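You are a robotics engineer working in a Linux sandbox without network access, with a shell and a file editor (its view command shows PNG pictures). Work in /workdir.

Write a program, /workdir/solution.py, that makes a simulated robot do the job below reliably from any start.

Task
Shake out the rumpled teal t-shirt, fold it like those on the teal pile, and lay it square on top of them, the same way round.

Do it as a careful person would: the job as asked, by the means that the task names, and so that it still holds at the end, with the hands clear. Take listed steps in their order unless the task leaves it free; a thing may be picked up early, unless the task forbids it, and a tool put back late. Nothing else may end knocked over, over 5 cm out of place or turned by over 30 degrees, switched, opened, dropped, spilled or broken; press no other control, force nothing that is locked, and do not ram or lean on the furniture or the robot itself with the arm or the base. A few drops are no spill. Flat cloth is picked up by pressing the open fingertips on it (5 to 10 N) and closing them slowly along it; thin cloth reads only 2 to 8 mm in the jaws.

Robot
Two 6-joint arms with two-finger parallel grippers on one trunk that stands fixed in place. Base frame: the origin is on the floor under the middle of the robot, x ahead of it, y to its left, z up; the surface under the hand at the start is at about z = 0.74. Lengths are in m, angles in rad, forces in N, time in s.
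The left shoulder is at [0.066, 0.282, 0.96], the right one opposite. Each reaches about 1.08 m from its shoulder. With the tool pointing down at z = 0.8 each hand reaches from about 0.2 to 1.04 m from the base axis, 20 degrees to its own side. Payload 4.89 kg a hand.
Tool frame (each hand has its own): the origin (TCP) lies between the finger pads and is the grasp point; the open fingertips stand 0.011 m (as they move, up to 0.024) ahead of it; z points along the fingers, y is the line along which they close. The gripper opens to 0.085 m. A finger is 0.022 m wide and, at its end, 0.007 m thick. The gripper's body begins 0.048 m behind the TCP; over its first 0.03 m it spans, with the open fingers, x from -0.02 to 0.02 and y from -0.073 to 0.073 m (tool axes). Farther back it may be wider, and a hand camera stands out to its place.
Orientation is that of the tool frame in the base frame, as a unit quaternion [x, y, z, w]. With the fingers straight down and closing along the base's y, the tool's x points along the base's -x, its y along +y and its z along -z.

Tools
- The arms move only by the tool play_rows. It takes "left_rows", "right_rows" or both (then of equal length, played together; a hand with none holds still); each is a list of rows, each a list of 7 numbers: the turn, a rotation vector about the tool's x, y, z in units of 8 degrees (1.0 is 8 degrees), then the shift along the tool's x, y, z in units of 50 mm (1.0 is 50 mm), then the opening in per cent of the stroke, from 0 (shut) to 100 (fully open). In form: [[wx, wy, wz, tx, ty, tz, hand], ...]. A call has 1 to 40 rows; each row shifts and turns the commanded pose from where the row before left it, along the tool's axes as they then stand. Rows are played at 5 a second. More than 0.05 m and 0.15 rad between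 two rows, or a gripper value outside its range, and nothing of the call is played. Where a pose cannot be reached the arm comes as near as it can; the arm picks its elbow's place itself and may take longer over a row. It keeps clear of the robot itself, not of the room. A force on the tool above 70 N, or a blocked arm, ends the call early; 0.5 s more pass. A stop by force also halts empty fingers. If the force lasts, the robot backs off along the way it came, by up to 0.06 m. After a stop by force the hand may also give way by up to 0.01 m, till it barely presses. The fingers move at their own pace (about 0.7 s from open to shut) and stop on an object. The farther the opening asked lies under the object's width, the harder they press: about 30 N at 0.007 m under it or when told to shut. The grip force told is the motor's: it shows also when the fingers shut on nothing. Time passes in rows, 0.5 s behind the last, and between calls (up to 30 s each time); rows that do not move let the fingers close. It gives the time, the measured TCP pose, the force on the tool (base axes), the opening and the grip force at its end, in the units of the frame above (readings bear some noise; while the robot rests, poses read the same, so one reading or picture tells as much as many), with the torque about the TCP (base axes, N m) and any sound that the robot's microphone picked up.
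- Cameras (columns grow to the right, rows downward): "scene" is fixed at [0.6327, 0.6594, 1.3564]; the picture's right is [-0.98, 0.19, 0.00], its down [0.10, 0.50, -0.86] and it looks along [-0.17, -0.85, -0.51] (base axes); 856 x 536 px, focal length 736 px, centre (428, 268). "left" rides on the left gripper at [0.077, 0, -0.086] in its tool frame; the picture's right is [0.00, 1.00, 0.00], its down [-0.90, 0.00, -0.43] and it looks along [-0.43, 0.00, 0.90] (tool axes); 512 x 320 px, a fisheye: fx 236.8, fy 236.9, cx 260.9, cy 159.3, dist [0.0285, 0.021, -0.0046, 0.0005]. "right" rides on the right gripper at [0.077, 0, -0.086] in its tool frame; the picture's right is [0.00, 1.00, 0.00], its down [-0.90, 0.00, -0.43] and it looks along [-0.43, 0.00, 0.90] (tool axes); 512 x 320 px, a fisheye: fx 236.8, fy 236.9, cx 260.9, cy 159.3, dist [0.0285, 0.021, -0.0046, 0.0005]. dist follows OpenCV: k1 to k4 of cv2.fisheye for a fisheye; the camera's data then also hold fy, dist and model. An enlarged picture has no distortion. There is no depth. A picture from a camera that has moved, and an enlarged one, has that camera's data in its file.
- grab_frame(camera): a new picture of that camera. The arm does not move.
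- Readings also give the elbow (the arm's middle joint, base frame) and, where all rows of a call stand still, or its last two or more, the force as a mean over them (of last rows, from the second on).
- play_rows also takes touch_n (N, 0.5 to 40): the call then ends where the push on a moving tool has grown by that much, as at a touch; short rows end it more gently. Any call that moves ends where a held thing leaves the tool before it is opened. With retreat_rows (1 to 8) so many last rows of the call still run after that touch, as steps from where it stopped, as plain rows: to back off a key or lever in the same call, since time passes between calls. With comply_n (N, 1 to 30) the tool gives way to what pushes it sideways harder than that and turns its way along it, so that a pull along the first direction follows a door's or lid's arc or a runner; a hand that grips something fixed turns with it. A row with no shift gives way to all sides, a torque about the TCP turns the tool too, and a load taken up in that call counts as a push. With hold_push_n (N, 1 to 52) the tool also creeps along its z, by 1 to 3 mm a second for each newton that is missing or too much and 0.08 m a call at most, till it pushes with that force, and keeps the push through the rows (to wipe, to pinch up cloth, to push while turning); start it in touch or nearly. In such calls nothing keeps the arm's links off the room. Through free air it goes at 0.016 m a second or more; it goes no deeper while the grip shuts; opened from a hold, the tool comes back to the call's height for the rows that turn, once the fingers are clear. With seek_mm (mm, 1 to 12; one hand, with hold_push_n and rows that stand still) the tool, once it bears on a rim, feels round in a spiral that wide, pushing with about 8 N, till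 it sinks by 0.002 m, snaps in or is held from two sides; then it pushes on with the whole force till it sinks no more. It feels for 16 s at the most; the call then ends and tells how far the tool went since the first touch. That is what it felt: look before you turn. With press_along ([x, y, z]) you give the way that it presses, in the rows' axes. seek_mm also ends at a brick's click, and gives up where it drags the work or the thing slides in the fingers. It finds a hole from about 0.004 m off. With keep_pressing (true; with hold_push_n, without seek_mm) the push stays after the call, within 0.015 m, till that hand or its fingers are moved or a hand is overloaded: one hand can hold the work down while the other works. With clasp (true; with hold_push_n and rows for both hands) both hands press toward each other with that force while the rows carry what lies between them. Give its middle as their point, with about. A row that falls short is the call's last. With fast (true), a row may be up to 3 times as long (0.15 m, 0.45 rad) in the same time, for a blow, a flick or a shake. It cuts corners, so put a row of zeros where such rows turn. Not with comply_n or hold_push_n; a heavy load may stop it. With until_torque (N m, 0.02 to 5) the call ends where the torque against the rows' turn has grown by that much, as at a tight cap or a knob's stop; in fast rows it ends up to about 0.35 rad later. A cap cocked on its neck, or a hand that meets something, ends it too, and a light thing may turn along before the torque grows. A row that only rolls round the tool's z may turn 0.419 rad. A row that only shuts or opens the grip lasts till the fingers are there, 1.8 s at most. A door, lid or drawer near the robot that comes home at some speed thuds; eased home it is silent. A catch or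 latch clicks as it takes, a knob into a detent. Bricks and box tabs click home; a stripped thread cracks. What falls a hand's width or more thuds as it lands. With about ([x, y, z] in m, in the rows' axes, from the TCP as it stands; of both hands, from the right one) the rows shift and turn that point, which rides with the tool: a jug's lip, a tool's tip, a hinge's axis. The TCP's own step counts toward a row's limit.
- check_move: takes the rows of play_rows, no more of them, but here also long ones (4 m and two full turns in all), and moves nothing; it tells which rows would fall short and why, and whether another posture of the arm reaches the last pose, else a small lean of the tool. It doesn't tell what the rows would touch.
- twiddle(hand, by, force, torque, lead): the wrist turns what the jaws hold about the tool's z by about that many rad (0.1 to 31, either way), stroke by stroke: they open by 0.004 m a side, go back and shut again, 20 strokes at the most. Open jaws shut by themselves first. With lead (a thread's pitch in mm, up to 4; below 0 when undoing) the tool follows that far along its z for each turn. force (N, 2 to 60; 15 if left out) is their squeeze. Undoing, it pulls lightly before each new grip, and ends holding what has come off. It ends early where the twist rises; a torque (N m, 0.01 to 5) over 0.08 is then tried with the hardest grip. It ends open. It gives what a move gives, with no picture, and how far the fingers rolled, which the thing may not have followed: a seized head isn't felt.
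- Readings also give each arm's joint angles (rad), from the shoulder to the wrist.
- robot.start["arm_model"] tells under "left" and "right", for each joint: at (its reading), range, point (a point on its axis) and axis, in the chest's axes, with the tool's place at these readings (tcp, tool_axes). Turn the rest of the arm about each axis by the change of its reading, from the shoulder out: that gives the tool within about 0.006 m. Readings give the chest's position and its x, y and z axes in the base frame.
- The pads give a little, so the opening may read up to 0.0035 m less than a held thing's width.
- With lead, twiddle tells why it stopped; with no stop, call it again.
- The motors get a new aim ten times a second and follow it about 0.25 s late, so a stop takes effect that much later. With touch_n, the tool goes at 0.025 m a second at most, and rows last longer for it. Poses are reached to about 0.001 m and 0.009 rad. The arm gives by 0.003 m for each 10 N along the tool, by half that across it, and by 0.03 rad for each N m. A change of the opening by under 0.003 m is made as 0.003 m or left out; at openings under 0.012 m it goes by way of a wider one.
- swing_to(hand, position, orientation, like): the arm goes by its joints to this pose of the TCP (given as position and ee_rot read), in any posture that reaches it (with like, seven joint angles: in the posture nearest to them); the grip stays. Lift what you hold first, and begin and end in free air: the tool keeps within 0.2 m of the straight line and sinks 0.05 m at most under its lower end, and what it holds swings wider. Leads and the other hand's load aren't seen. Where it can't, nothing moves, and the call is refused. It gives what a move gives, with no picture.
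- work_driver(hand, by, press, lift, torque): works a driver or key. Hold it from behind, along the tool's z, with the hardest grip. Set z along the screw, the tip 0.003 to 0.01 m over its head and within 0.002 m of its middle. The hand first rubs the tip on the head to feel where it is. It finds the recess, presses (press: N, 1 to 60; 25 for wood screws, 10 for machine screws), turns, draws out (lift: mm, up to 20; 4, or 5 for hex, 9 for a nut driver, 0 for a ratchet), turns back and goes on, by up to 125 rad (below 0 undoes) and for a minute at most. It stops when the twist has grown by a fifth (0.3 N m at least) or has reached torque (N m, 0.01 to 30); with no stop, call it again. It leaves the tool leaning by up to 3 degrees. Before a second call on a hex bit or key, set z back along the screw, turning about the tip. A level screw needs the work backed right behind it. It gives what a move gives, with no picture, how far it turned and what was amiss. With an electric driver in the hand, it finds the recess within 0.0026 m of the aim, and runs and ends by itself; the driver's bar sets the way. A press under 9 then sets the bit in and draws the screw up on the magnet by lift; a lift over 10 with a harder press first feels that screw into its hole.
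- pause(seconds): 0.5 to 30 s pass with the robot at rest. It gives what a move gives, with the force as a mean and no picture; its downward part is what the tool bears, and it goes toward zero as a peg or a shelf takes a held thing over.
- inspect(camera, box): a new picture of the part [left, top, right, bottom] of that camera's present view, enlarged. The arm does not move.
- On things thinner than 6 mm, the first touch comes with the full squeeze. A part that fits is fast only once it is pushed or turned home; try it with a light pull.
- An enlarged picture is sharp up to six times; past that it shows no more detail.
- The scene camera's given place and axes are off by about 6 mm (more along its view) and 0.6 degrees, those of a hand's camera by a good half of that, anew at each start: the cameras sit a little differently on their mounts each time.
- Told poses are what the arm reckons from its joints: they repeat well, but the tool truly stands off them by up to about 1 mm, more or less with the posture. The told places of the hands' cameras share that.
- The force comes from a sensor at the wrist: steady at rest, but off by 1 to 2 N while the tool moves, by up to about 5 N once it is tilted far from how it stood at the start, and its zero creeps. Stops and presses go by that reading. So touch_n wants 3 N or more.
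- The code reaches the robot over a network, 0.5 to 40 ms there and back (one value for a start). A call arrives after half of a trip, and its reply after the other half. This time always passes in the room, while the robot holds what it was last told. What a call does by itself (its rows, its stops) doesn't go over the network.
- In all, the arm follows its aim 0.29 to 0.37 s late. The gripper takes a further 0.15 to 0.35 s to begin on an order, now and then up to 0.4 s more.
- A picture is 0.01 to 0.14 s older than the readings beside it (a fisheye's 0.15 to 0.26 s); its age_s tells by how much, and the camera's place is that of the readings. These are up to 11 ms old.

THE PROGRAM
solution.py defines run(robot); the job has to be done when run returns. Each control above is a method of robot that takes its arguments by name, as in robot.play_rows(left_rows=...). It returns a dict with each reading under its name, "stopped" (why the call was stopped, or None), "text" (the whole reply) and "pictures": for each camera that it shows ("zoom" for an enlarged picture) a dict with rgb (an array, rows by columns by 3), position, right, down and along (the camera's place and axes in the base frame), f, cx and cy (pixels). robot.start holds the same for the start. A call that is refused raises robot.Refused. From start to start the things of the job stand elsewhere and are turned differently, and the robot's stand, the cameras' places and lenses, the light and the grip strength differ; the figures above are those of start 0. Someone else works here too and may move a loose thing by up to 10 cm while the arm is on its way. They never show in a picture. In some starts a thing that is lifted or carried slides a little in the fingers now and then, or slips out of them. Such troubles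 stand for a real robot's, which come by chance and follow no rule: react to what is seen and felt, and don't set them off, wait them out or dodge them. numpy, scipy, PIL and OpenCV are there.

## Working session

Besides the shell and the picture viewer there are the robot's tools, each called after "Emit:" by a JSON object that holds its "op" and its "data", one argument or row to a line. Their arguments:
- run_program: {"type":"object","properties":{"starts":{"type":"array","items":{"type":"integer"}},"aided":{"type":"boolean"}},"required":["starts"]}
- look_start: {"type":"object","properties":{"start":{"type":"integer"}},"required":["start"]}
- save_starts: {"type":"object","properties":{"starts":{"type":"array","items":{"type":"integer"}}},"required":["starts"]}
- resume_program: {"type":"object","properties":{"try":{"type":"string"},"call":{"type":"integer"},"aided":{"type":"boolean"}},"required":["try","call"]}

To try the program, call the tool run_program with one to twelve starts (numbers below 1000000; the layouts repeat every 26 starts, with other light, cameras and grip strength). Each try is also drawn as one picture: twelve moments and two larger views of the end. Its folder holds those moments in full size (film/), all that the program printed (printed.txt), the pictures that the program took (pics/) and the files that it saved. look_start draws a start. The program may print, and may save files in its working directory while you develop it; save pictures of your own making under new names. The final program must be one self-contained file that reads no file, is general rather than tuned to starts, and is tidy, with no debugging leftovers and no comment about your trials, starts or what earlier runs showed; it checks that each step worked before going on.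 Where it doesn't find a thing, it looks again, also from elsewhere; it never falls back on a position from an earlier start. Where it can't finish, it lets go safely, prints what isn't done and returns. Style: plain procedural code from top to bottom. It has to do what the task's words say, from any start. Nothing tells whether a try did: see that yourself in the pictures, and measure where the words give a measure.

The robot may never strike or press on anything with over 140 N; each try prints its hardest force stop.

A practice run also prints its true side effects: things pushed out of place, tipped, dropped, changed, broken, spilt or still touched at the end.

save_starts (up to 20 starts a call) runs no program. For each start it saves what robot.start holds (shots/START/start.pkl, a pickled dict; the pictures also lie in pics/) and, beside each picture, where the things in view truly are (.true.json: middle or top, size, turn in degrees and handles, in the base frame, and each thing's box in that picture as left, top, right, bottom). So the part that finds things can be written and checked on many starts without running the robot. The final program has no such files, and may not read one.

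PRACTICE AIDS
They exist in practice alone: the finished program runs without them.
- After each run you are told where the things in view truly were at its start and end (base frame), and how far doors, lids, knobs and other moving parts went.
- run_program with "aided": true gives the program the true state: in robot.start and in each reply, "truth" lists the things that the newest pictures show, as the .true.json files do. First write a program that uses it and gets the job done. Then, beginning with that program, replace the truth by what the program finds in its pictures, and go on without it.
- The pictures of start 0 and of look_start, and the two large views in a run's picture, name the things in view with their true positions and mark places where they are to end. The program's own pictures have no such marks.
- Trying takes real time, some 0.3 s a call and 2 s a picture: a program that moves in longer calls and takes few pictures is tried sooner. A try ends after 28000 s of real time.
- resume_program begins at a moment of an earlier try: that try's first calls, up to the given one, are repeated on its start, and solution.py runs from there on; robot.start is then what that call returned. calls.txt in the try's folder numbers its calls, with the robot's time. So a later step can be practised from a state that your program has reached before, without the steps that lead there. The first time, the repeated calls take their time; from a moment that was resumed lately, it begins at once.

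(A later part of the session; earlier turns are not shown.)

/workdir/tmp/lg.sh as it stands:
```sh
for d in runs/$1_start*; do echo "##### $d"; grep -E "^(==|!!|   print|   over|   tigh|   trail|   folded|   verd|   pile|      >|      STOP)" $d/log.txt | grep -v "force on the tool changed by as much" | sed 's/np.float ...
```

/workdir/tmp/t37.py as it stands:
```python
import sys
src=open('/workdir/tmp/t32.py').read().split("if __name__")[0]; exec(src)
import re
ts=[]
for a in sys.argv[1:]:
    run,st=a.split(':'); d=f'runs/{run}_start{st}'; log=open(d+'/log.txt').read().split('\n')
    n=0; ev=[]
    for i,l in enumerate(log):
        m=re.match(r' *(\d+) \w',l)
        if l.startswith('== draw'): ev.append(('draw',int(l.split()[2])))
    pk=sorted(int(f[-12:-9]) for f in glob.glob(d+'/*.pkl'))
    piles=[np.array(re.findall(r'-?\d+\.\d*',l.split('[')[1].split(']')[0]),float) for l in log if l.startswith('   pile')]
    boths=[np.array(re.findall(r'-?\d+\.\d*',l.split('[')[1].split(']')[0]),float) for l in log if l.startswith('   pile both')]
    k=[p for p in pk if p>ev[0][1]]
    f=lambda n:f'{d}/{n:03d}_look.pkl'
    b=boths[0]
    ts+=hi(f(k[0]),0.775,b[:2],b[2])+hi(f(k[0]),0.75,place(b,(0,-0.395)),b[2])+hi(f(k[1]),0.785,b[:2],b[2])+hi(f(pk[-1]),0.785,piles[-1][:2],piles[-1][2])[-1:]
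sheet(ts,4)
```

```bash
cd /workdir; sh tmp/lg.sh 025 | cut -c1-330; python3 tmp/t37.py 025:105 025:106 025:108
```

```text
##### runs/025_start105
 P 0.001
== corners 14 ['left'] trail 0.630 tighten 0.712 P 0.0
== corners 35 ['left'] trail 0.757 tighten 0.708 P 0.010
== shoulders 54 tighten 0.591 P 0.007
== turn_over 76 [0.141] P 0.0
== fold_near_side 89 P 0.0 overhang -0.002 verdict strip_frame True
== fold_collar_over 99
 > right hand out of reach, approached as far as the arm can: row 7 (row 7: joint 3 at its end (1 is at the shoulder); short by 0.036 m and 0.0 rad) P 0.011 folded_frame (([0.675, 0.150, 3.127]), (0.270), (0.337)) overhang 0.004 verdict is_neat True folded_frame (([0.675, 0.150, 3.127 ]), (0.270), (0.337)) folded_frame (([ 0.733
== push_pile 124 [(-0.295)] folded_frame (([ 0.730, -0.302, 1.609]), (0.267), (0.337)) pile [ 0.730 -0.302 1.609]
== turn_pile 133 folded_frame (([ 0.667, -0.250, 3.098]), (0.268), (0.341)) pile [ 0.667 -0.250 3.098]
== draw_onto_pile 154 pile both [ 0.667 -0.247 3.101] tail 0.002 area 0.088 folded_frame (([0.676, 0.153, 3.127]), (0.271), (0.338)) pile both [ 0.667 -0.254 3.100] tail 0.012 area 0.0 overhang 0.003 verdict lies_square True folded_frame (([ 0.668, -0.249, 3.093]), (0.276), (0.350)) pile [ 0.668 -0.249 3.093]
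== turn_pile 171 folded_frame (([ 0.738, -0.293, 1.546]), (0.277), (0.354)) pile [ 0.738 -0.293 1.546]
== push_pile 189 [(-0.487)] folded_frame (([ 0.733, -0.483, 1.519]), (0.277), (0.353)) pile [ 0.733 -0.483 1.519]
##### runs/025_start106
 P 0.0
== corners 14 ['left'] trail 0.620 tighten 0.726 P 0.0
== corners 35 ['left'] trail 0.758 tighten 0.753 P 0.009
== shoulders 54 tighten 0.589 P 0.007
== turn_over 76 [0.141] P 0.0
== fold_near_side 89 P 0.0 overhang 0.002 verdict strip_frame True
== fold_collar_over 99 P 0.011 folded_frame (([0.613, 0.195, 3.145]), (0.287), (0.349)) overhang 0.011 verdict is_neat True folded_frame (([0.613, 0.195, 3.148]), (0.286), (0.349)) folded_frame (([ 0.678, -0.587, 1.584]), (0.265), (0.329)) pile [ 0.678 -0.587 1.584] folded_frame (([ 0.678, -0.588, 1.583]), (0.264), (0.329)) pile
== push_pile 124 [(-0.256)] folded_frame (([ 0.674, -0.261, 1.618]), (0.262), (0.333)) pile [ 0.674 -0.261 1.618]
== turn_pile 133 folded_frame (([ 0.610, -0.204, 3.123]), (0.262), (0.334)) pile [ 0.610 -0.204 3.123]
== draw_onto_pile 153 pile both [ 0.609 -0.194 3.129] tail -0.004 area 0.094 folded_frame (([0.607, 0.189, 3.157]), (0.282), (0.343)) pile both [ 0.612 -0.195 3.092] tail 0.012 area 0.0 overhang 0.010 verdict lies_square True folded_frame (([ 0.612, -0.192 , 3.088]), (0.286), (0.358)) pile [ 0.612 -0.192 3.088]
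== turn_pile 170 folded_frame (([ 0.668, -0.259, 1.550]), (0.288), (0.353)) pile [ 0.668 -0.259 1.550]
== push_pile 186 [(-0.587)] folded_frame (([ 0.666 , -0.586, 1.519]), (0.288), (0.354)) pile [ 0.666 -0.586 1.519]
##### runs/025_start108
 P 0.0
== corners 14 ['left'] trail 0.640 tighten 0.700 P 0.0
== corners 35 ['right'] trail 0.754 tighten 0.698 P 0.0
== corners 56 ['left'] trail 0.727 tighten 0.697 P 0.003
== corners 77 ['right'] trail 0.703 tighten 0.727 P 0.0
== shoulders 96 tighten 0.588 P 0.0
== turn_over 118 [0.175] P 0.006
== turn_over 131 [0.141] P 0.0
== fold_near_side 144 P 0.0 overhang 0.005 verdict strip_frame True
== fold_collar_over 154
 > right hand out of reach, approached as far as the arm can: row 7 (row 7: joint 3 at its end (1 is at the shoulder); short by 0.024 m and 0.0 rad) P 0.010 folded_frame (([0.622, 0.200, 3.172]), (0.289), (0.329)) overhang 0.019 verdict is_neat False folded_frame (([0.622, 0.200, 3.172]), (0.289), (0.329)) overhang 0.019 folded_
== push_pile 179 [(-0.241)] folded_frame (([ 0.679, -0.245, 1.628]), (0.263), (0.333)) pile [ 0.679 -0.245 1.628]
== turn_pile 188 folded_frame (([ 0.636, -0.188, 3.174]), (0.267), (0.338)) pile [ 0.636 -0.188 3.174]
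== draw_onto_pile 209 pile both [ 0.636 -0.183 3.170] tail 0.010 area 0.093 folded_frame (([0.624, 0.202, 3.167]), (0.289), (0.333)) pile both [ 0.641 -0.181 3.150] tail 0.008 area 0.0 overhang 0.009 verdict lies_square True folded_frame (([ 0.641, -0.183, 3.148 ]), (0.286), (0.349)) pile [ 0.641 -0.183 3.148 ]
== turn_pile 226 folded_frame (([ 0.681, -0.242, 1.529]), (0.286), (0.352)) pile [ 0.681 -0.242 1.529]
== push_pile 244 [(-0.535)] folded_frame (([ 0.683, -0.542, 1.543]), (0.287), (0.352)) pile [ 0.683 -0.542 1.543]
##### runs/025_start111
 P 0.0
== corners 14 ['left'] trail 0.649 tighten 0.706 P 0.0
== corners 35 ['left'] trail 0.711 tighten 0.715 P 0.010
== corners 56 ['left'] trail 0.741 tighten 0.714 P 0.010
== shoulders 75 tighten 0.588 P 0.010
== turn_over 97 [0.141] P 0.0
== fold_near_side 110 P 0.0 overhang 0.005 verdict strip_frame True
== fold_collar_over 120
 > right hand out of reach, approached as far as the arm can: row 7 (row 7: joint 3 at its end (1 is at the shoulder); short by 0.012 m and 0.0 rad) P 0.009 folded_frame (([0.621, 0.195 , 3.217 ]), (0.290), (0.344)) overhang 0.010 verdict is_neat True folded_frame (([0.620, 0.196, 3.210]), (0.289), (0.343)) folded_frame (([ 0.67
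== push_pile 145 [(-0.252)] folded_frame (([ 0.675 , -0.255, 1.613]), (0.266), (0.338)) pile [ 0.675 -0.255 1.613]
== turn_pile 154 folded_frame (([ 0.639, -0.196, 3.186]), (0.267), (0.341)) pile [ 0.639 -0.196 3.186]
== draw_onto_pile 175 pile both [ 0.638 -0.192 3.181] tail 0.000 area 0.098 folded_frame (([0.617, 0.197, 3.208]), (0.288), (0.344)) pile both [ 0.640 -0.193 3.175] tail 0.010 area 0.0 overhang 0.015 verdict lies_square True folded_frame (([ 0.640, -0.189, 3.176]), (0.292), (0.354)) pile [ 0.640 -0.189 3.176]
== turn_pile 192 folded_frame (([ 0.669, -0.248, 1.561]), (0.290), (0.353)) pile [ 0.669 -0.248 1.561]
== push_pile 210 [(-0.584)] folded_frame (([ 0.670, -0.580, 1.544]), (0.293), (0.354)) pile [ 0.670 -0.580 1.544]
##### runs/025_start114
 P 0.0
== corners 14 ['left'] trail 0.683 tighten 0.705 P 0.0
== corners 35 ['right'] trail 0.760 tighten 0.730 P 0.0
== shoulders 54 tighten 0.588 P 0.0
== corners 78 ['right'] trail 0.745 tighten 0.705 P 0.0
== corners 99 ['left'] trail 0.734 tighten 0.720 P 0.0
== corners 120 ['right'] trail 0.787 tighten 0.725 P 0.0
== shoulders 139 tighten 0.572 P 0.0
== turn_over 161 [0.175] P 0.006
== turn_over 174 [0.141] P 0.0
== fold_near_side 187 P 0.0 overhang 0.003 verdict strip_frame True
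== fold_collar_over 197 P 0.011 folded_frame (([0.677, 0.172 , 3.143]), (0.288), (0.339)) overhang 0.007 verdict is_neat True folded_frame (([0.677, 0.172, 3.142]), (0.288), (0.339)) folded_frame (([ 0.727, -0.485, 1.590]), (0.265), (0.329)) pile [ 0.727 -0.485 1.590] folded_frame (([ 0.726, -0.485, 1.590]), (0.265), (0.329)) pi
== push_pile 222 [(-0.275)] folded_frame (([ 0.722, -0.279 , 1.639]), (0.263), (0.329)) pile [ 0.722 -0.279 1.639]
== turn_pile 231 folded_frame (([ 0.671, -0.221, 3.173]), (0.264), (0.336)) pile [ 0.671 -0.221 3.173]
== draw_onto_pile 249 pile both [ 0.672 -0.213 3.173] tail -0.001 area 0.094 folded_frame (([0.673, 0.170, 3.153]), (0.287), (0.338)) pile both [ 0.679 -0.215 3.154] tail 0.019 area 0.0 overhang 0.009 verdict lies_square True folded_frame (([ 0.679, -0.208 , 3.147]), (0.286), (0.358)) pile [ 0.679 -0.208 3.147]
== turn_pile 266 folded_frame (([ 0.722, -0.280, 1.556 ]), (0.285), (0.361)) pile [ 0.722 -0.280 1.556 ]
== push_pile 284 [(-0.485)] folded_frame (([ 0.722, -0.487, 1.544]), (0.285), (0.363)) pile [ 0.722 -0.487 1.544]
##### runs/025_start116
 P 0.0
== corners 14 ['left'] trail 0.598 trail 0.656 tighten 0.716 P 0.0
== corners 42 ['left'] trail 0.741 tighten 0.743 P 0.0
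== shoulders 61 tighten 0.593 P 0.0
== corners 85 ['right'] trail 0.792 tighten 0.753 P 0.003
== shoulders 104 tighten 0.624 P 0.007
== turn_over 126 [0.141] P 0.0
== fold_near_side 139 P 0.0 overhang 0.005 verdict strip_frame True
== fold_collar_over 149 P 0.010 folded_frame (([0.682, 0.150, 3.122]), (0.288), (0.338)) overhang 0.006 verdict is_neat True folded_frame (([0.682, 0.150, 3.123]), (0.288), (0.338)) folded_frame (([ 0.731, -0.484, 1.585]), (0.269), (0.336)) pile [ 0.731 -0.484 1.585] folded_frame (([ 0.730, -0.484, 1.585]), (0.269), (0.334)) pil
== push_pile 174 [(-0.296)] folded_frame (([ 0.726, -0.300, 1.635 ]), (0.265), (0.334)) pile [ 0.726 -0.300 1.635 ]
== turn_pile 183 folded_frame (([ 0.674, -0.242 , 3.112]), (0.268), (0.341)) pile [ 0.674 -0.242 3.112]
== draw_onto_pile 204 pile both [ 0.675 -0.236 3.116] tail 8.576e-05 area 0.095 folded_frame (([0.681 , 0.155, 3.128]), (0.290), (0.338)) pile both [ 0.677 -0.244 3.131] tail 0.009 area 0.0 overhang 0.009 verdict lies_square True folded_frame (([ 0.676, -0.241, 3.128]), (0.290), (0.356)) pile [ 0.676 -0.241 3.128]
== turn_pile 221
 > right hand out of reach, approached as far as the arm can: row 5 (row 5: the arm would meet the other arm; short by 0.006 m and 0.0 rad) folded_frame (([ 0.731, -0.296, 1.568]), (0.287), (0.358)) pile [ 0.731 -0.296 1.568]
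== push_pile 239 [(-0.484)] folded_frame (([ 0.736, -0.484 , 1.594]), (0.286), (0.358)) pile [ 0.736 -0.484 1.594]
```

View /workdir/tmp/m1.png

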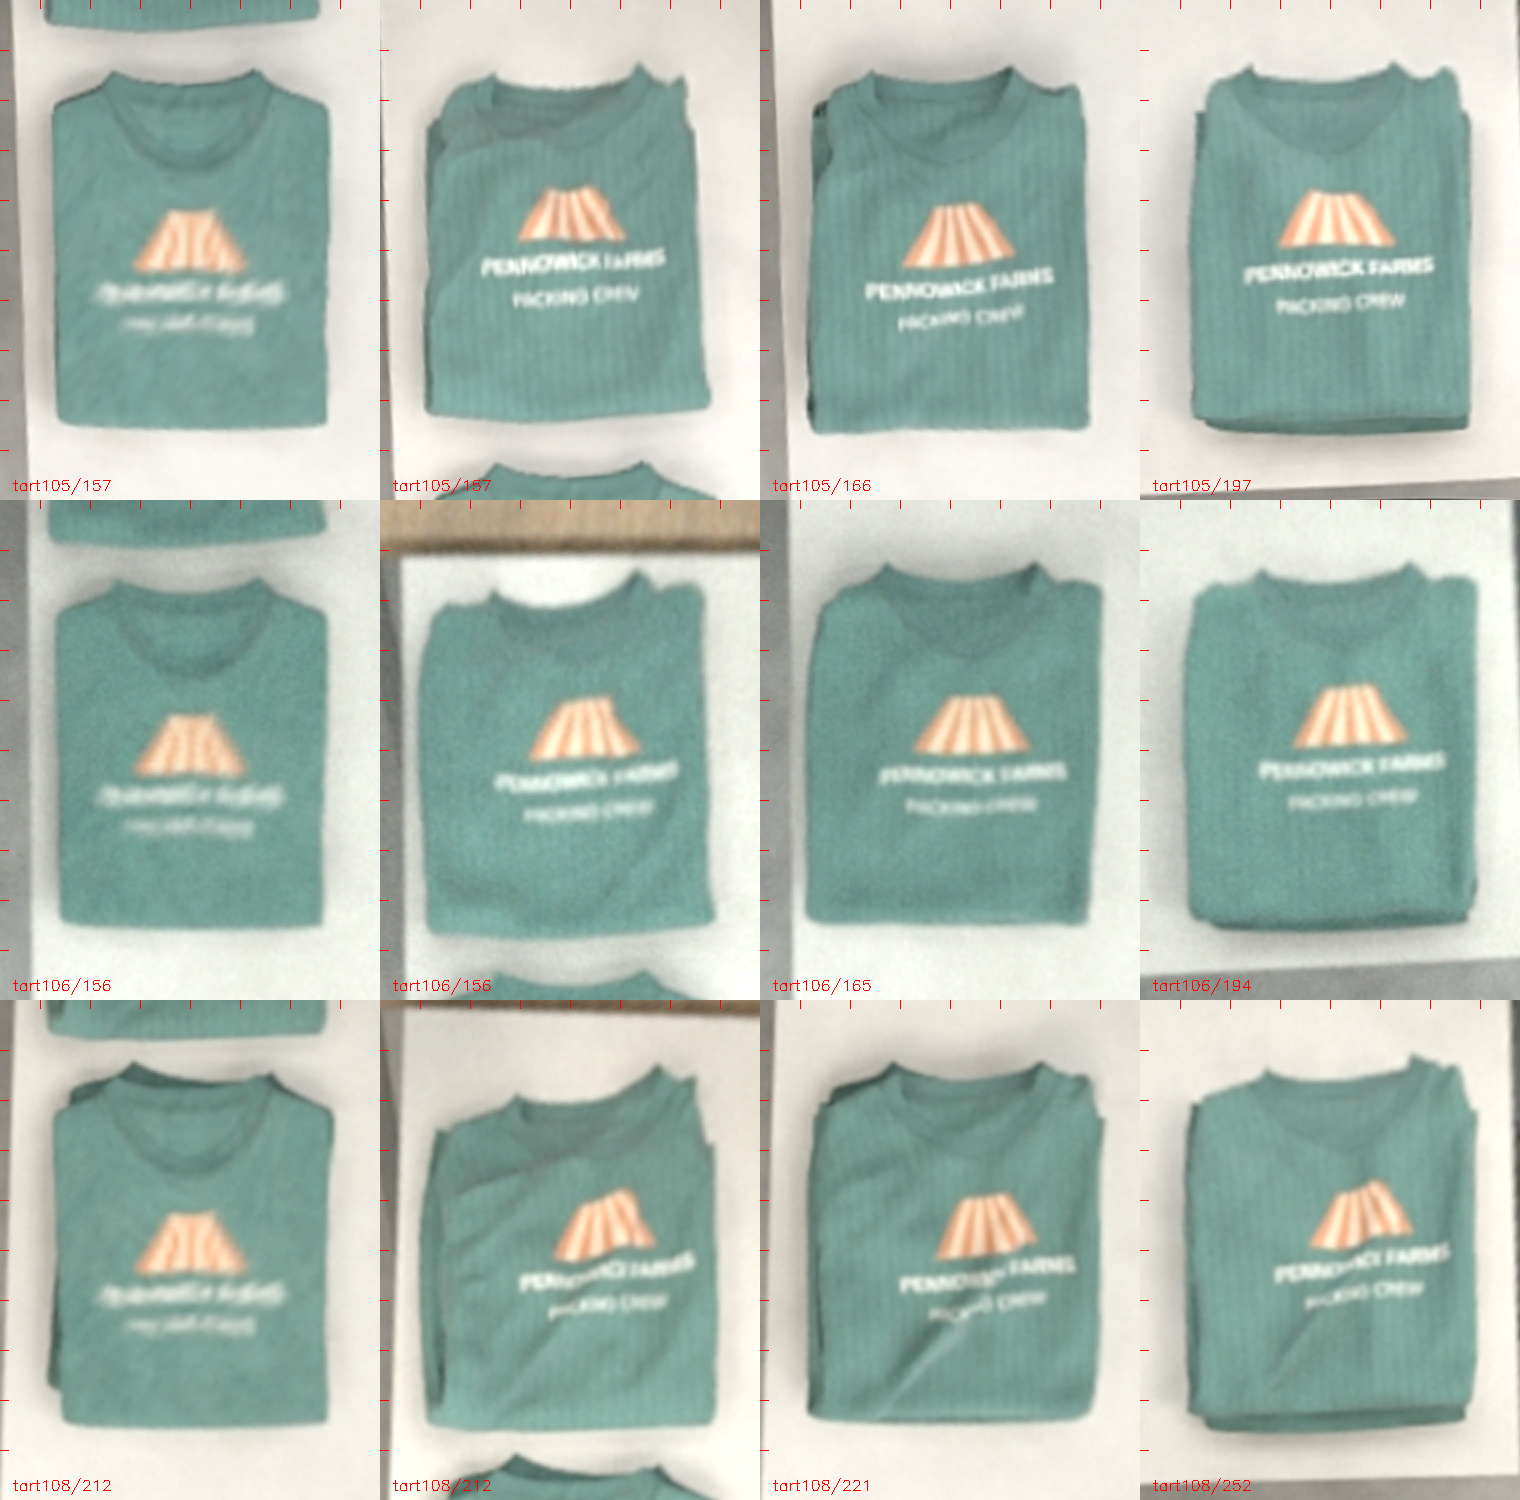

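```bash
cd /workdir; python3 tmp/t37.py 025:111 025:114 025:116; for s in 105 108 111 106 114 116; do echo == $s; sed -n '/== fold_collar_over/,/-> folded/p' runs/025_start$s/log.txt | cut -c1-230; done
```

```text
== 105
== fold_collar_over 99 []
   pinch {'left': ([0.565, -0.255], 91), 'right': ([0.774, -0.251], 91)}
100 pinch<fold_collar_over[5] t=179.9 R1175 | l [0.564, -0.242, 0.83] F[-0.5, 0.0, 0.0] w0.0563 | r [0.781, -0.24, 0.831] F[0.1, -0.2, 0.1] w0.0563
101 pinch<fold_collar_over[10] t=183.8 R1199 | l [0.566, -0.222, 0.769] F[0.9, -2.3, 7.7] w0.0041 | r [0.78, -0.216, 0.769] F[-0.1, -1.7, 3.9] w0.0029
   yaws [0, 1]
102 fold_collar_over<next_step[18] t=189.0 R1250 | l [0.556, 0.11, 0.91] F[1.3, -1.2, -0.2] w0.0035 | r [0.774, 0.107, 0.912] F[-1.4, -0.5, 0.1] w0.0029
103 take_views<glance[0] t=190.0 R1261 | l [0.556, 0.11, 0.91] F[1.3, -1.1, -0.5] w0.0035 | r [0.774, 0.107, 0.912] F[-1.3, -0.7, 0.1] w0.0029
      T 105 [[0.612, 0.278, 0.75], [0.711, 0.269, 0.747], [0.594, 0.074, 0.787], [0.654, 0.021, 0.752]] [0.648, 0.108, 0.9] 0.3
   end_of 0.546711306009584
   sides_at (array([-0.12176039]), array([0.15075117]))
106 fold_collar_over<next_step[11] t=193.2 R1299 | l [0.572, 0.311, 0.785] F[2.3, -1.9, 1.2] w0.0032 | r [0.78, 0.272, 0.788] F[-0.9, -0.1, 1.2] w0.0029
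108 release<fold_collar_over[7] t=196.7 R1327 | l [0.572, 0.352, 0.865] F[0.6, -1.2, 1.5] w0.0255 | r [0.779, 0.306, 0.832] F[-0.1, -0.3, -0.3] w0.0255
      > right hand out of reach, approached as far as the arm can: row 7 (row 7: joint 3 at its end (1 is at the shoulder); short by 0.036 m and 0.0 rad)
-> folded
== 108
== fold_collar_over 154 []
   pinch {'left': ([0.512, -0.293], 91), 'right': ([0.725, -0.306], 91)}
155 pinch<fold_collar_over[6] t=283.7 R1856 | l [0.51, -0.28, 0.83] F[0.0, -0.2, 0.1] w0.0563 | r [0.729, -0.292, 0.831] F[-0.8, -0.1, -1.1] w0.0563
156 pinch<fold_collar_over[10] t=287.0 R1883 | l [0.512, -0.261, 0.768] F[0.7, -2.1, 5.6] w0.0067 | r [0.731, -0.271, 0.769] F[-0.4, -2.3, 8.2] w0.0067
   yaws [0, 1]
157 fold_collar_over<next_step[16] t=291.9 R1929 | l [0.5, 0.158, 0.912] F[0.5, -0.4, -0.1] w0.0024 | r [0.723, 0.144, 0.91] F[-1.1, 0.0, -0.7] w0.0035
158 take_views<glance[0] t=292.9 R1936 | l [0.5, 0.158, 0.912] F[0.5, -0.3, -0.1] w0.0024 | r [0.723, 0.144, 0.911] F[-1.2, 0.4, -0.5] w0.0035
      T 160 [[0.537, 0.32, 0.751], [0.675, 0.31, 0.746], [0.543, 0.122, 0.8], [0.61, 0.038, 0.755]] [0.613, 0.14, 0.9] 0.3
   end_of 0.6401942654889623
   sides_at (array([-0.13273786]), array([0.15230138]))
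161 fold_collar_over<next_step[10] t=296.0 R1970 | l [0.515, 0.341, 0.784] F[-0.5, -1.1, 2.0] w0.0024 | r [0.729, 0.321, 0.786] F[-0.5, -0.8, 0.4] w0.0035
163 release<fold_collar_over[7] t=299.4 R1998 | l [0.516, 0.381, 0.864] F[-2.5, -1.9, 2.2] w0.0253 | r [0.727, 0.357, 0.842] F[-0.2, -0.5, -0.3] w0.0256
      > right hand out of reach, approached as far as the arm can: row 7 (row 7: joint 3 at its end (1 is at the shoulder); short by 0.024 m and 0.0 rad)
-> folded
== 111
== fold_collar_over 120 []
   pinch {'left': ([0.51, -0.336], 91), 'right': ([0.74, -0.339], 91)}
121 pinch<fold_collar_over[5] t=228.9 R1420 | l [0.51, -0.324, 0.83] F[-0.4, 0.1, 0.1] w0.0561 | r [0.742, -0.326, 0.831] F[0.4, 0.1, -0.6] w0.0564
122 pinch<fold_collar_over[10] t=232.6 R1453 | l [0.508, -0.302, 0.769] F[0.0, -2.0, 5.2] w0.0048 | r [0.742, -0.304, 0.769] F[-0.2, -2.8, 6.6] w0.0054
   yaws [0, 1]
123 fold_collar_over<next_step[16] t=237.5 R1506 | l [0.501, 0.15, 0.912] F[0.1, 0.5, -0.4] w0.002 | r [0.733, 0.144, 0.91] F[-0.6, 0.4, -0.6] w0.0041
124 take_views<glance[0] t=238.5 R1514 | l [0.502, 0.15, 0.913] F[0.0, 0.3, -0.2] w0.002 | r [0.733, 0.144, 0.911] F[-0.2, 0.4, -0.5] w0.0041
      T 126 [[0.556, 0.301, 0.749], [0.652, 0.308, 0.748], [0.559, 0.139, 0.791], [0.621, 0.085, 0.752]] [0.631, 0.139, 0.892] 0.3
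   end_of 0.6744537837412812
   sides_at (array([-0.13005422]), array([0.13502539]))
127 fold_collar_over<next_step[10] t=242.3 R1561 | l [0.501, 0.34, 0.784] F[1.2, 0.1, -0.6] w0.002 | r [0.732, 0.316, 0.787] F[-0.7, -0.8, 1.7] w0.0041
129 release<fold_collar_over[7] t=249.2 R1636 | l [0.501, 0.38, 0.864] F[1.3, 0.2, -1.6] w0.0258 | r [0.73, 0.353, 0.854] F[-0.4, -0.7, 0.1] w0.0252
      > right hand out of reach, approached as far as the arm can: row 7 (row 7: joint 3 at its end (1 is at the shoulder); short by 0.012 m and 0.0 rad)
-> folded
== 106
== fold_collar_over 99 []
   pinch {'left': ([0.515, -0.343], 91), 'right': ([0.733, -0.344], 91)}
100 pinch<fold_collar_over[6] t=176.5 R1123 | l [0.515, -0.33, 0.83] F[0.6, -0.2, 0.0] w0.0562 | r [0.736, -0.33, 0.83] F[-0.1, -0.1, -0.3] w0.0562
101 pinch<fold_collar_over[10] t=180.4 R1150 | l [0.512, -0.31, 0.769] F[1.0, -1.6, 6.4] w0.003 | r [0.736, -0.309, 0.768] F[-0.5, -1.7, 5.7] w0.0049
   yaws [1, 1]
102 fold_collar_over<next_step[16] t=185.3 R1189 | l [0.506, 0.152, 0.911] F[1.1, -0.7, -0.7] w0.0027 | r [0.732, 0.146, 0.909] F[-1.3, 0.1, -0.4] w0.0046
103 take_views<glance[0] t=186.3 R1195 | l [0.506, 0.152, 0.911] F[1.3, -0.8, -0.1] w0.0027 | r [0.732, 0.146, 0.909] F[-1.3, -0.1, -0.2] w0.0046
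      T 105 [[0.544, 0.306, 0.752], [0.641, 0.299, 0.76], [0.55, 0.152, 0.819], [0.601, 0.112, 0.747]] [0.615, 0.135, 0.898] 0.29
   end_of 0.6719654608362119
   sides_at (array([-0.13415607]), array([0.1333534]))
106 fold_collar_over<next_step[10] t=190.0 R1229 | l [0.504, 0.333, 0.785] F[1.3, 0.2, 2.5] w0.0027 | r [0.722, 0.31, 0.787] F[-0.8, -1.3, 1.9] w0.0046
108 release<fold_collar_over[7] t=192.4 R1254 | l [0.503, 0.374, 0.864] F[0.9, 0.9, 1.9] w0.0258 | r [0.721, 0.349, 0.866] F[-0.4, -1.1, 0.4] w0.0251
-> folded
== 114
== fold_collar_over 197 []
   pinch {'left': ([0.553, -0.236], 91), 'right': ([0.774, -0.241], 91)}
198 pinch<fold_collar_over[5] t=369.3 R2409 | l [0.554, -0.223, 0.83] F[0.0, -0.5, -0.2] w0.0562 | r [0.781, -0.228, 0.832] F[-1.2, -0.3, -0.8] w0.0562
199 pinch<fold_collar_over[10] t=372.8 R2429 | l [0.552, -0.203, 0.767] F[0.3, -2.1, 7.4] w0.0061 | r [0.782, -0.206, 0.769] F[-0.9, -0.7, 8.7] w0.0053
   yaws [1, 2]
200 fold_collar_over<next_step[17] t=377.1 R2464 | l [0.544, 0.122, 0.912] F[0.5, 0.5, -0.2] w0.003 | r [0.772, 0.114, 0.91] F[-0.5, 0.0, -0.8] w0.0046
201 take_views<glance[0] t=378.1 R2471 | l [0.544, 0.122, 0.912] F[0.2, 0.2, -0.1] w0.003 | r [0.772, 0.114, 0.909] F[-0.5, -0.3, -0.7] w0.0046
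      T 203 [[0.603, 0.282, 0.749], [0.72, 0.277, 0.746], [0.596, 0.107, 0.812], [0.663, 0.124, 0.768]] [0.661, 0.106, 0.892] 0.3
   end_of 0.5407945250454087
   sides_at (array([-0.11535216]), array([0.16224022]))
204 fold_collar_over<next_step[10] t=381.1 R2501 | l [0.566, 0.31, 0.785] F[2.3, 0.8, -2.0] w0.003 | r [0.786, 0.273, 0.784] F[-1.2, -1.1, -0.1] w0.0046
206 release<fold_collar_over[7] t=383.6 R2527 | l [0.565, 0.35, 0.865] F[1.7, 0.8, -2.5] w0.0251 | r [0.786, 0.313, 0.864] F[-1.0, -0.7, -1.4] w0.0251
-> folded
== 116
== fold_collar_over 149 []
   pinch {'left': ([0.567, -0.251], 91), 'right': ([0.78, -0.253], 91)}
150 pinch<fold_collar_over[6] t=285.9 R1882 | l [0.568, -0.239, 0.83] F[-0.3, -0.1, 0.0] w0.056 | r [0.785, -0.242, 0.831] F[-0.8, 1.1, -0.6] w0.0564
151 pinch<fold_collar_over[10] t=289.4 R1910 | l [0.568, -0.217, 0.768] F[0.6, -2.3, 6.4] w0.0032 | r [0.787, -0.218, 0.77] F[-2.4, -0.9, 8.6] w0.0036
   yaws [1, 2]
152 fold_collar_over<next_step[18] t=293.9 R1955 | l [0.561, 0.111, 0.912] F[-0.2, -0.6, -0.1] w0.0024 | r [0.779, 0.102, 0.909] F[-1.3, 0.9, -0.3] w0.0032
153 take_views<glance[0] t=294.9 R1963 | l [0.56, 0.111, 0.911] F[0.1, -0.6, 0.1] w0.0024 | r [0.779, 0.101, 0.909] F[-1.2, 1.2, 0.1] w0.0032
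      T 155 [[0.605, 0.284, 0.75], [0.723, 0.274, 0.763], [0.596, 0.077, 0.793], [0.664, 0.022, 0.751]] [0.656, 0.105, 0.901] 0.32
   end_of 0.5504634487976434
   sides_at (array([-0.11850693]), array([0.16408239]))
156 fold_collar_over<next_step[11] t=298.1 R1999 | l [0.581, 0.312, 0.784] F[-0.9, -2.3, -0.6] w0.0024 | r [0.791, 0.273, 0.784] F[0.1, 0.4, 3.4] w0.0032
158 release<fold_collar_over[7] t=300.6 R2019 | l [0.579, 0.352, 0.864] F[-1.8, -1.9, -1.6] w0.0256 | r [0.79, 0.314, 0.863] F[0.9, 1.0, 1.3] w0.0252
-> folded
```

View /workdir/tmp/m1.png

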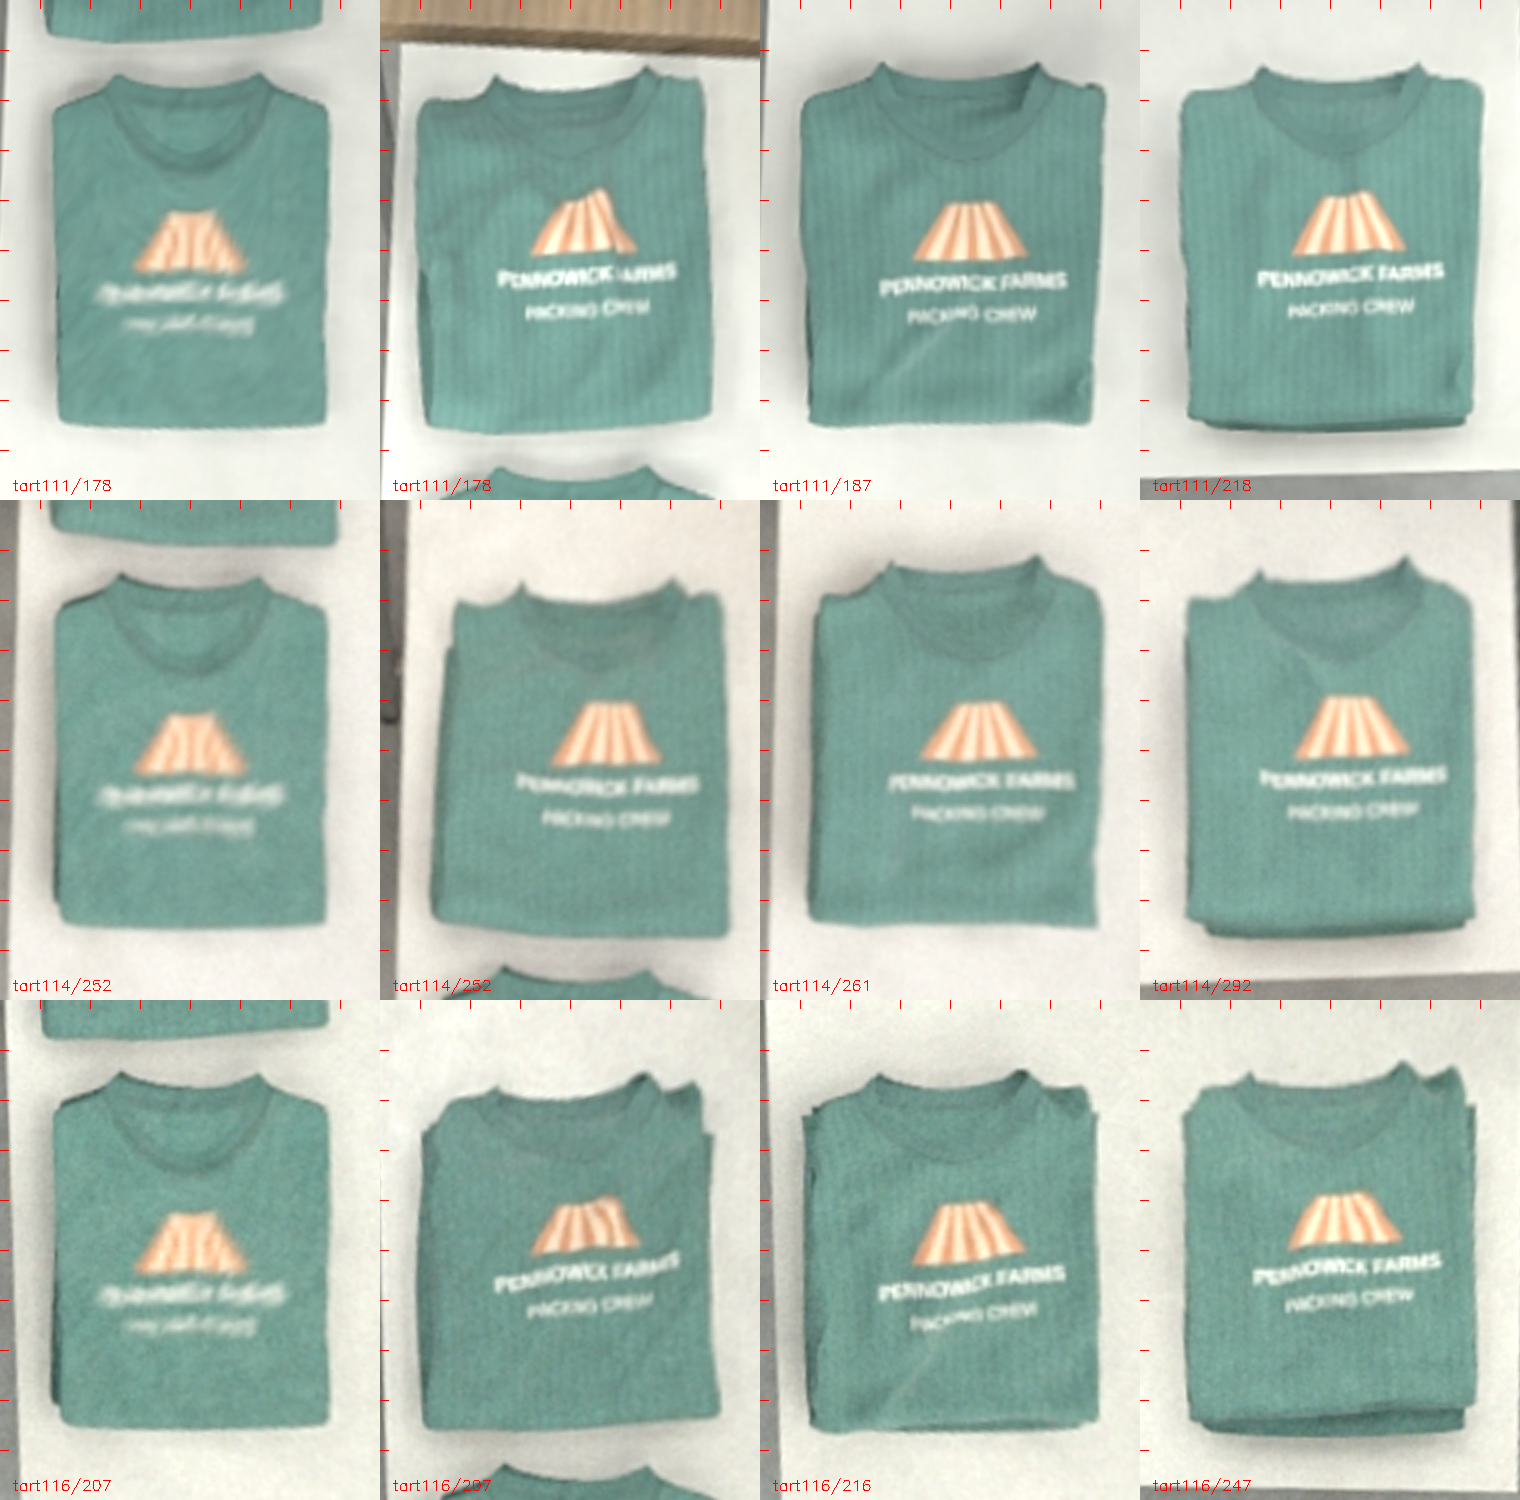

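```bash
cd /workdir; ls shots | head -30 | tr '\n' ' '; ls shots/0 shots/0/pics 2>/dev/null; cat $(ls shots/*/pics/*scene*.true.json | head -1); echo; cat tmp/t37.py; cat tmp/t32.py | head -40; ls runs/025_start105 runs/025_start105/pics | head -80 | tr '\n' ' '; cat runs/025_start105/pics/$(ls runs/025_start105/pics | grep right.json | tail -1)
```

```text
0 1 10 11 12 13 14 15 16 17 18 19 2 20 21 22 23 24 25 3 4 5 6 7 8 9 shots/0:
pics
start.pkl

shots/0/pics:
000_left.json
000_left.png
000_left.true.json
000_right.json
000_right.png
000_right.true.json
000_scene.json
000_scene.png
000_scene.true.json
{"time_s": 0.0, "things": [{"name": "teal t-shirt", "centre": [0.628, -0.004, 0.785], "corners": [[0.534, -0.047, 0.83], [0.689, -0.095, 0.741], [0.779, 0.047, 0.742], [0.579, 0.134, 0.741]], "top_z": 0.873, "own_corners": [[0.626, -0.016, 0.795], [0.713, 0.008, 0.741], [0.65, -0.018, 0.741], [0.625, 0.122, 0.741]], "lies_open": 0.13, "neck": [0.632, 0.034, 0.744], "box": [194, 311, 423, 528]}]}
import sys
src=open('/workdir/tmp/t32.py').read().split("if __name__")[0]; exec(src)
import re
ts=[]
for a in sys.argv[1:]:
    run,st=a.split(':'); d=f'runs/{run}_start{st}'; log=open(d+'/log.txt').read().split('\n')
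    n=0; ev=[]
    for i,l in enumerate(log):
        m=re.match(r' *(\d+) \w',l)
        if l.startswith('== draw'): ev.append(('draw',int(l.split()[2])))
    pk=sorted(int(f[-12:-9]) for f in glob.glob(d+'/*.pkl'))
    piles=[np.array(re.findall(r'-?\d+\.\d*',l.split('[')[1].split(']')[0]),float) for l in log if l.startswith('   pile')]
    boths=[np.array(re.findall(r'-?\d+\.\d*',l.split('[')[1].split(']')[0]),float) for l in log if l.startswith('   pile both')]
    k=[p for p in pk if p>ev[0][1]]
    f=lambda n:f'{d}/{n:03d}_look.pkl'
    b=boths[0]
    ts+=hi(f(k[0]),0.775,b[:2],b[2])+hi(f(k[0]),0.75,place(b,(0,-0.395)),b[2])+hi(f(k[1]),0.785,b[:2],b[2])+hi(f(pk[-1]),0.785,piles[-1][:2],piles[-1][2])[-1:]
sheet(ts,4)
exec(open('/workdir/tmp/off.py').read())
def hi(fn,z,c,ang,size=0.5,res=0.001):
    d=pickle.load(open(fn,'rb')); out=[]
    for h,p in d['pics'].items():
        U,V=np.meshgrid(np.arange(-size/2+0.06,size/2-0.06,res),np.arange(-size/2,size/2,res))
        xy=place(np.r_[c,ang],np.dstack([-U,V]))
        a,b=project(p,np.dstack([xy,np.full_like(U,z)]))
        im=cv2.remap(p['rgb'],a,b,cv2.INTER_CUBIC); im=np.uint8(255*np.clip(im/np.percentile(im,95)*0.95,0,1)**0.7)
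        for k in range(-20,21,5):
            cv2.line(im,(0,int(size/2/res+k*0.01/res)),(8,int(size/2/res+k*0.01/res)),(255,0,0)); cv2.line(im,(int((size/2-0.06)/res+k*0.01/res),0),(int((size/2-0.06)/res+k*0.01/res),8),(255,0,0))
        cv2.putText(im,fn[-20:-9],(12,490),0,0.5,(255,0,0),1); out.append(im)
    return out
if __name__=='__main__':
    r='runs/023_start60/%03d_look.pkl'
    print(sorted(int(f[-12:-9]) for f in glob.glob('runs/023_start60/*.pkl')))
    ts=hi(r%100,0.775,(0.691,-0.534),np.pi/2)+hi(r%130,0.775,(0.624,-0.148),3.151)+hi(r%130,0.75,(0.619,0.236),3.18)+hi(r%137,0.785,(0.624,-0.148),3.151)+hi(r%156,0.785,(0.672,-0.217),np.pi/2)+hi(r%196,0.785,(0.674,-0.543),np.pi/2)
    r='runs/023_start69/%03d_look.pkl'
    print(sorted(int(f[-12:-9]) for f in glob.glob('runs/023_start69/*.pkl')))
    ts+=hi(r%134,0.775,(0.746,-0.25),3.174)+hi(r%141,0.785,(0.746,-0.25),3.174)
    sheet(ts,4)
runs/025_start105: 004_look.pkl 007_look.pkl 011_look.pkl 019_look.pkl 032_look.pkl 040_look.pkl 053_look.pkl 062_look.pkl 075_look.pkl 088_look.pkl 098_look.pkl 105_look.pkl 112_look.pkl 116_look.pkl 119_look.pkl 123_look.pkl 132_look.pkl 153_look.pkl 157_look.pkl 166_look.pkl 170_look.pkl 188_look.pkl 197_look.pkl calls.txt film film.png log.txt pics printed.txt solution.py  runs/025_start105/pics: 000_left.json 000_left.png 000_right.json 000_right.png 000_scene.json 000_scene.png 003_left.json 003_left.png 004_right.json 004_right.png 008_right.json 008_right.png 011_left.json 011_left.png 012_right.json 012_right.png 013_scene.json 013_scene.png 022_right.json 022_right.png 030_scene.json 030_scene.png 032_scene.json 032_scene.png 037_left.json 037_left.png 038_right.json 038_right.png 039_scene.json 039_scene.png 048_right.json 048_right.png 056_scene.json 056_scene.png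 058_scene.json 058_scene.png 063_left.json 063_left.png 064_right.json 064_right.png 065_scene.json 065_scene.png 076_left.json 076_left.png 084_scene.json 084_scene.png 086_scene.json {"position": [0.5098, -0.4856, 1.3918], "right": [-0.0037, 1.0, 0.0006], "down": [0.8145, 0.0027, 0.5802], "along": [0.5802, 0.0027, -0.8145], "f": 236.8, "cx": 260.9, "cy": 159.3, "fy": 236.9, "dist": [0.0285, 0.021, -0.0046, 0.0005], "model": "fisheye", "age_s": 0.227}
```

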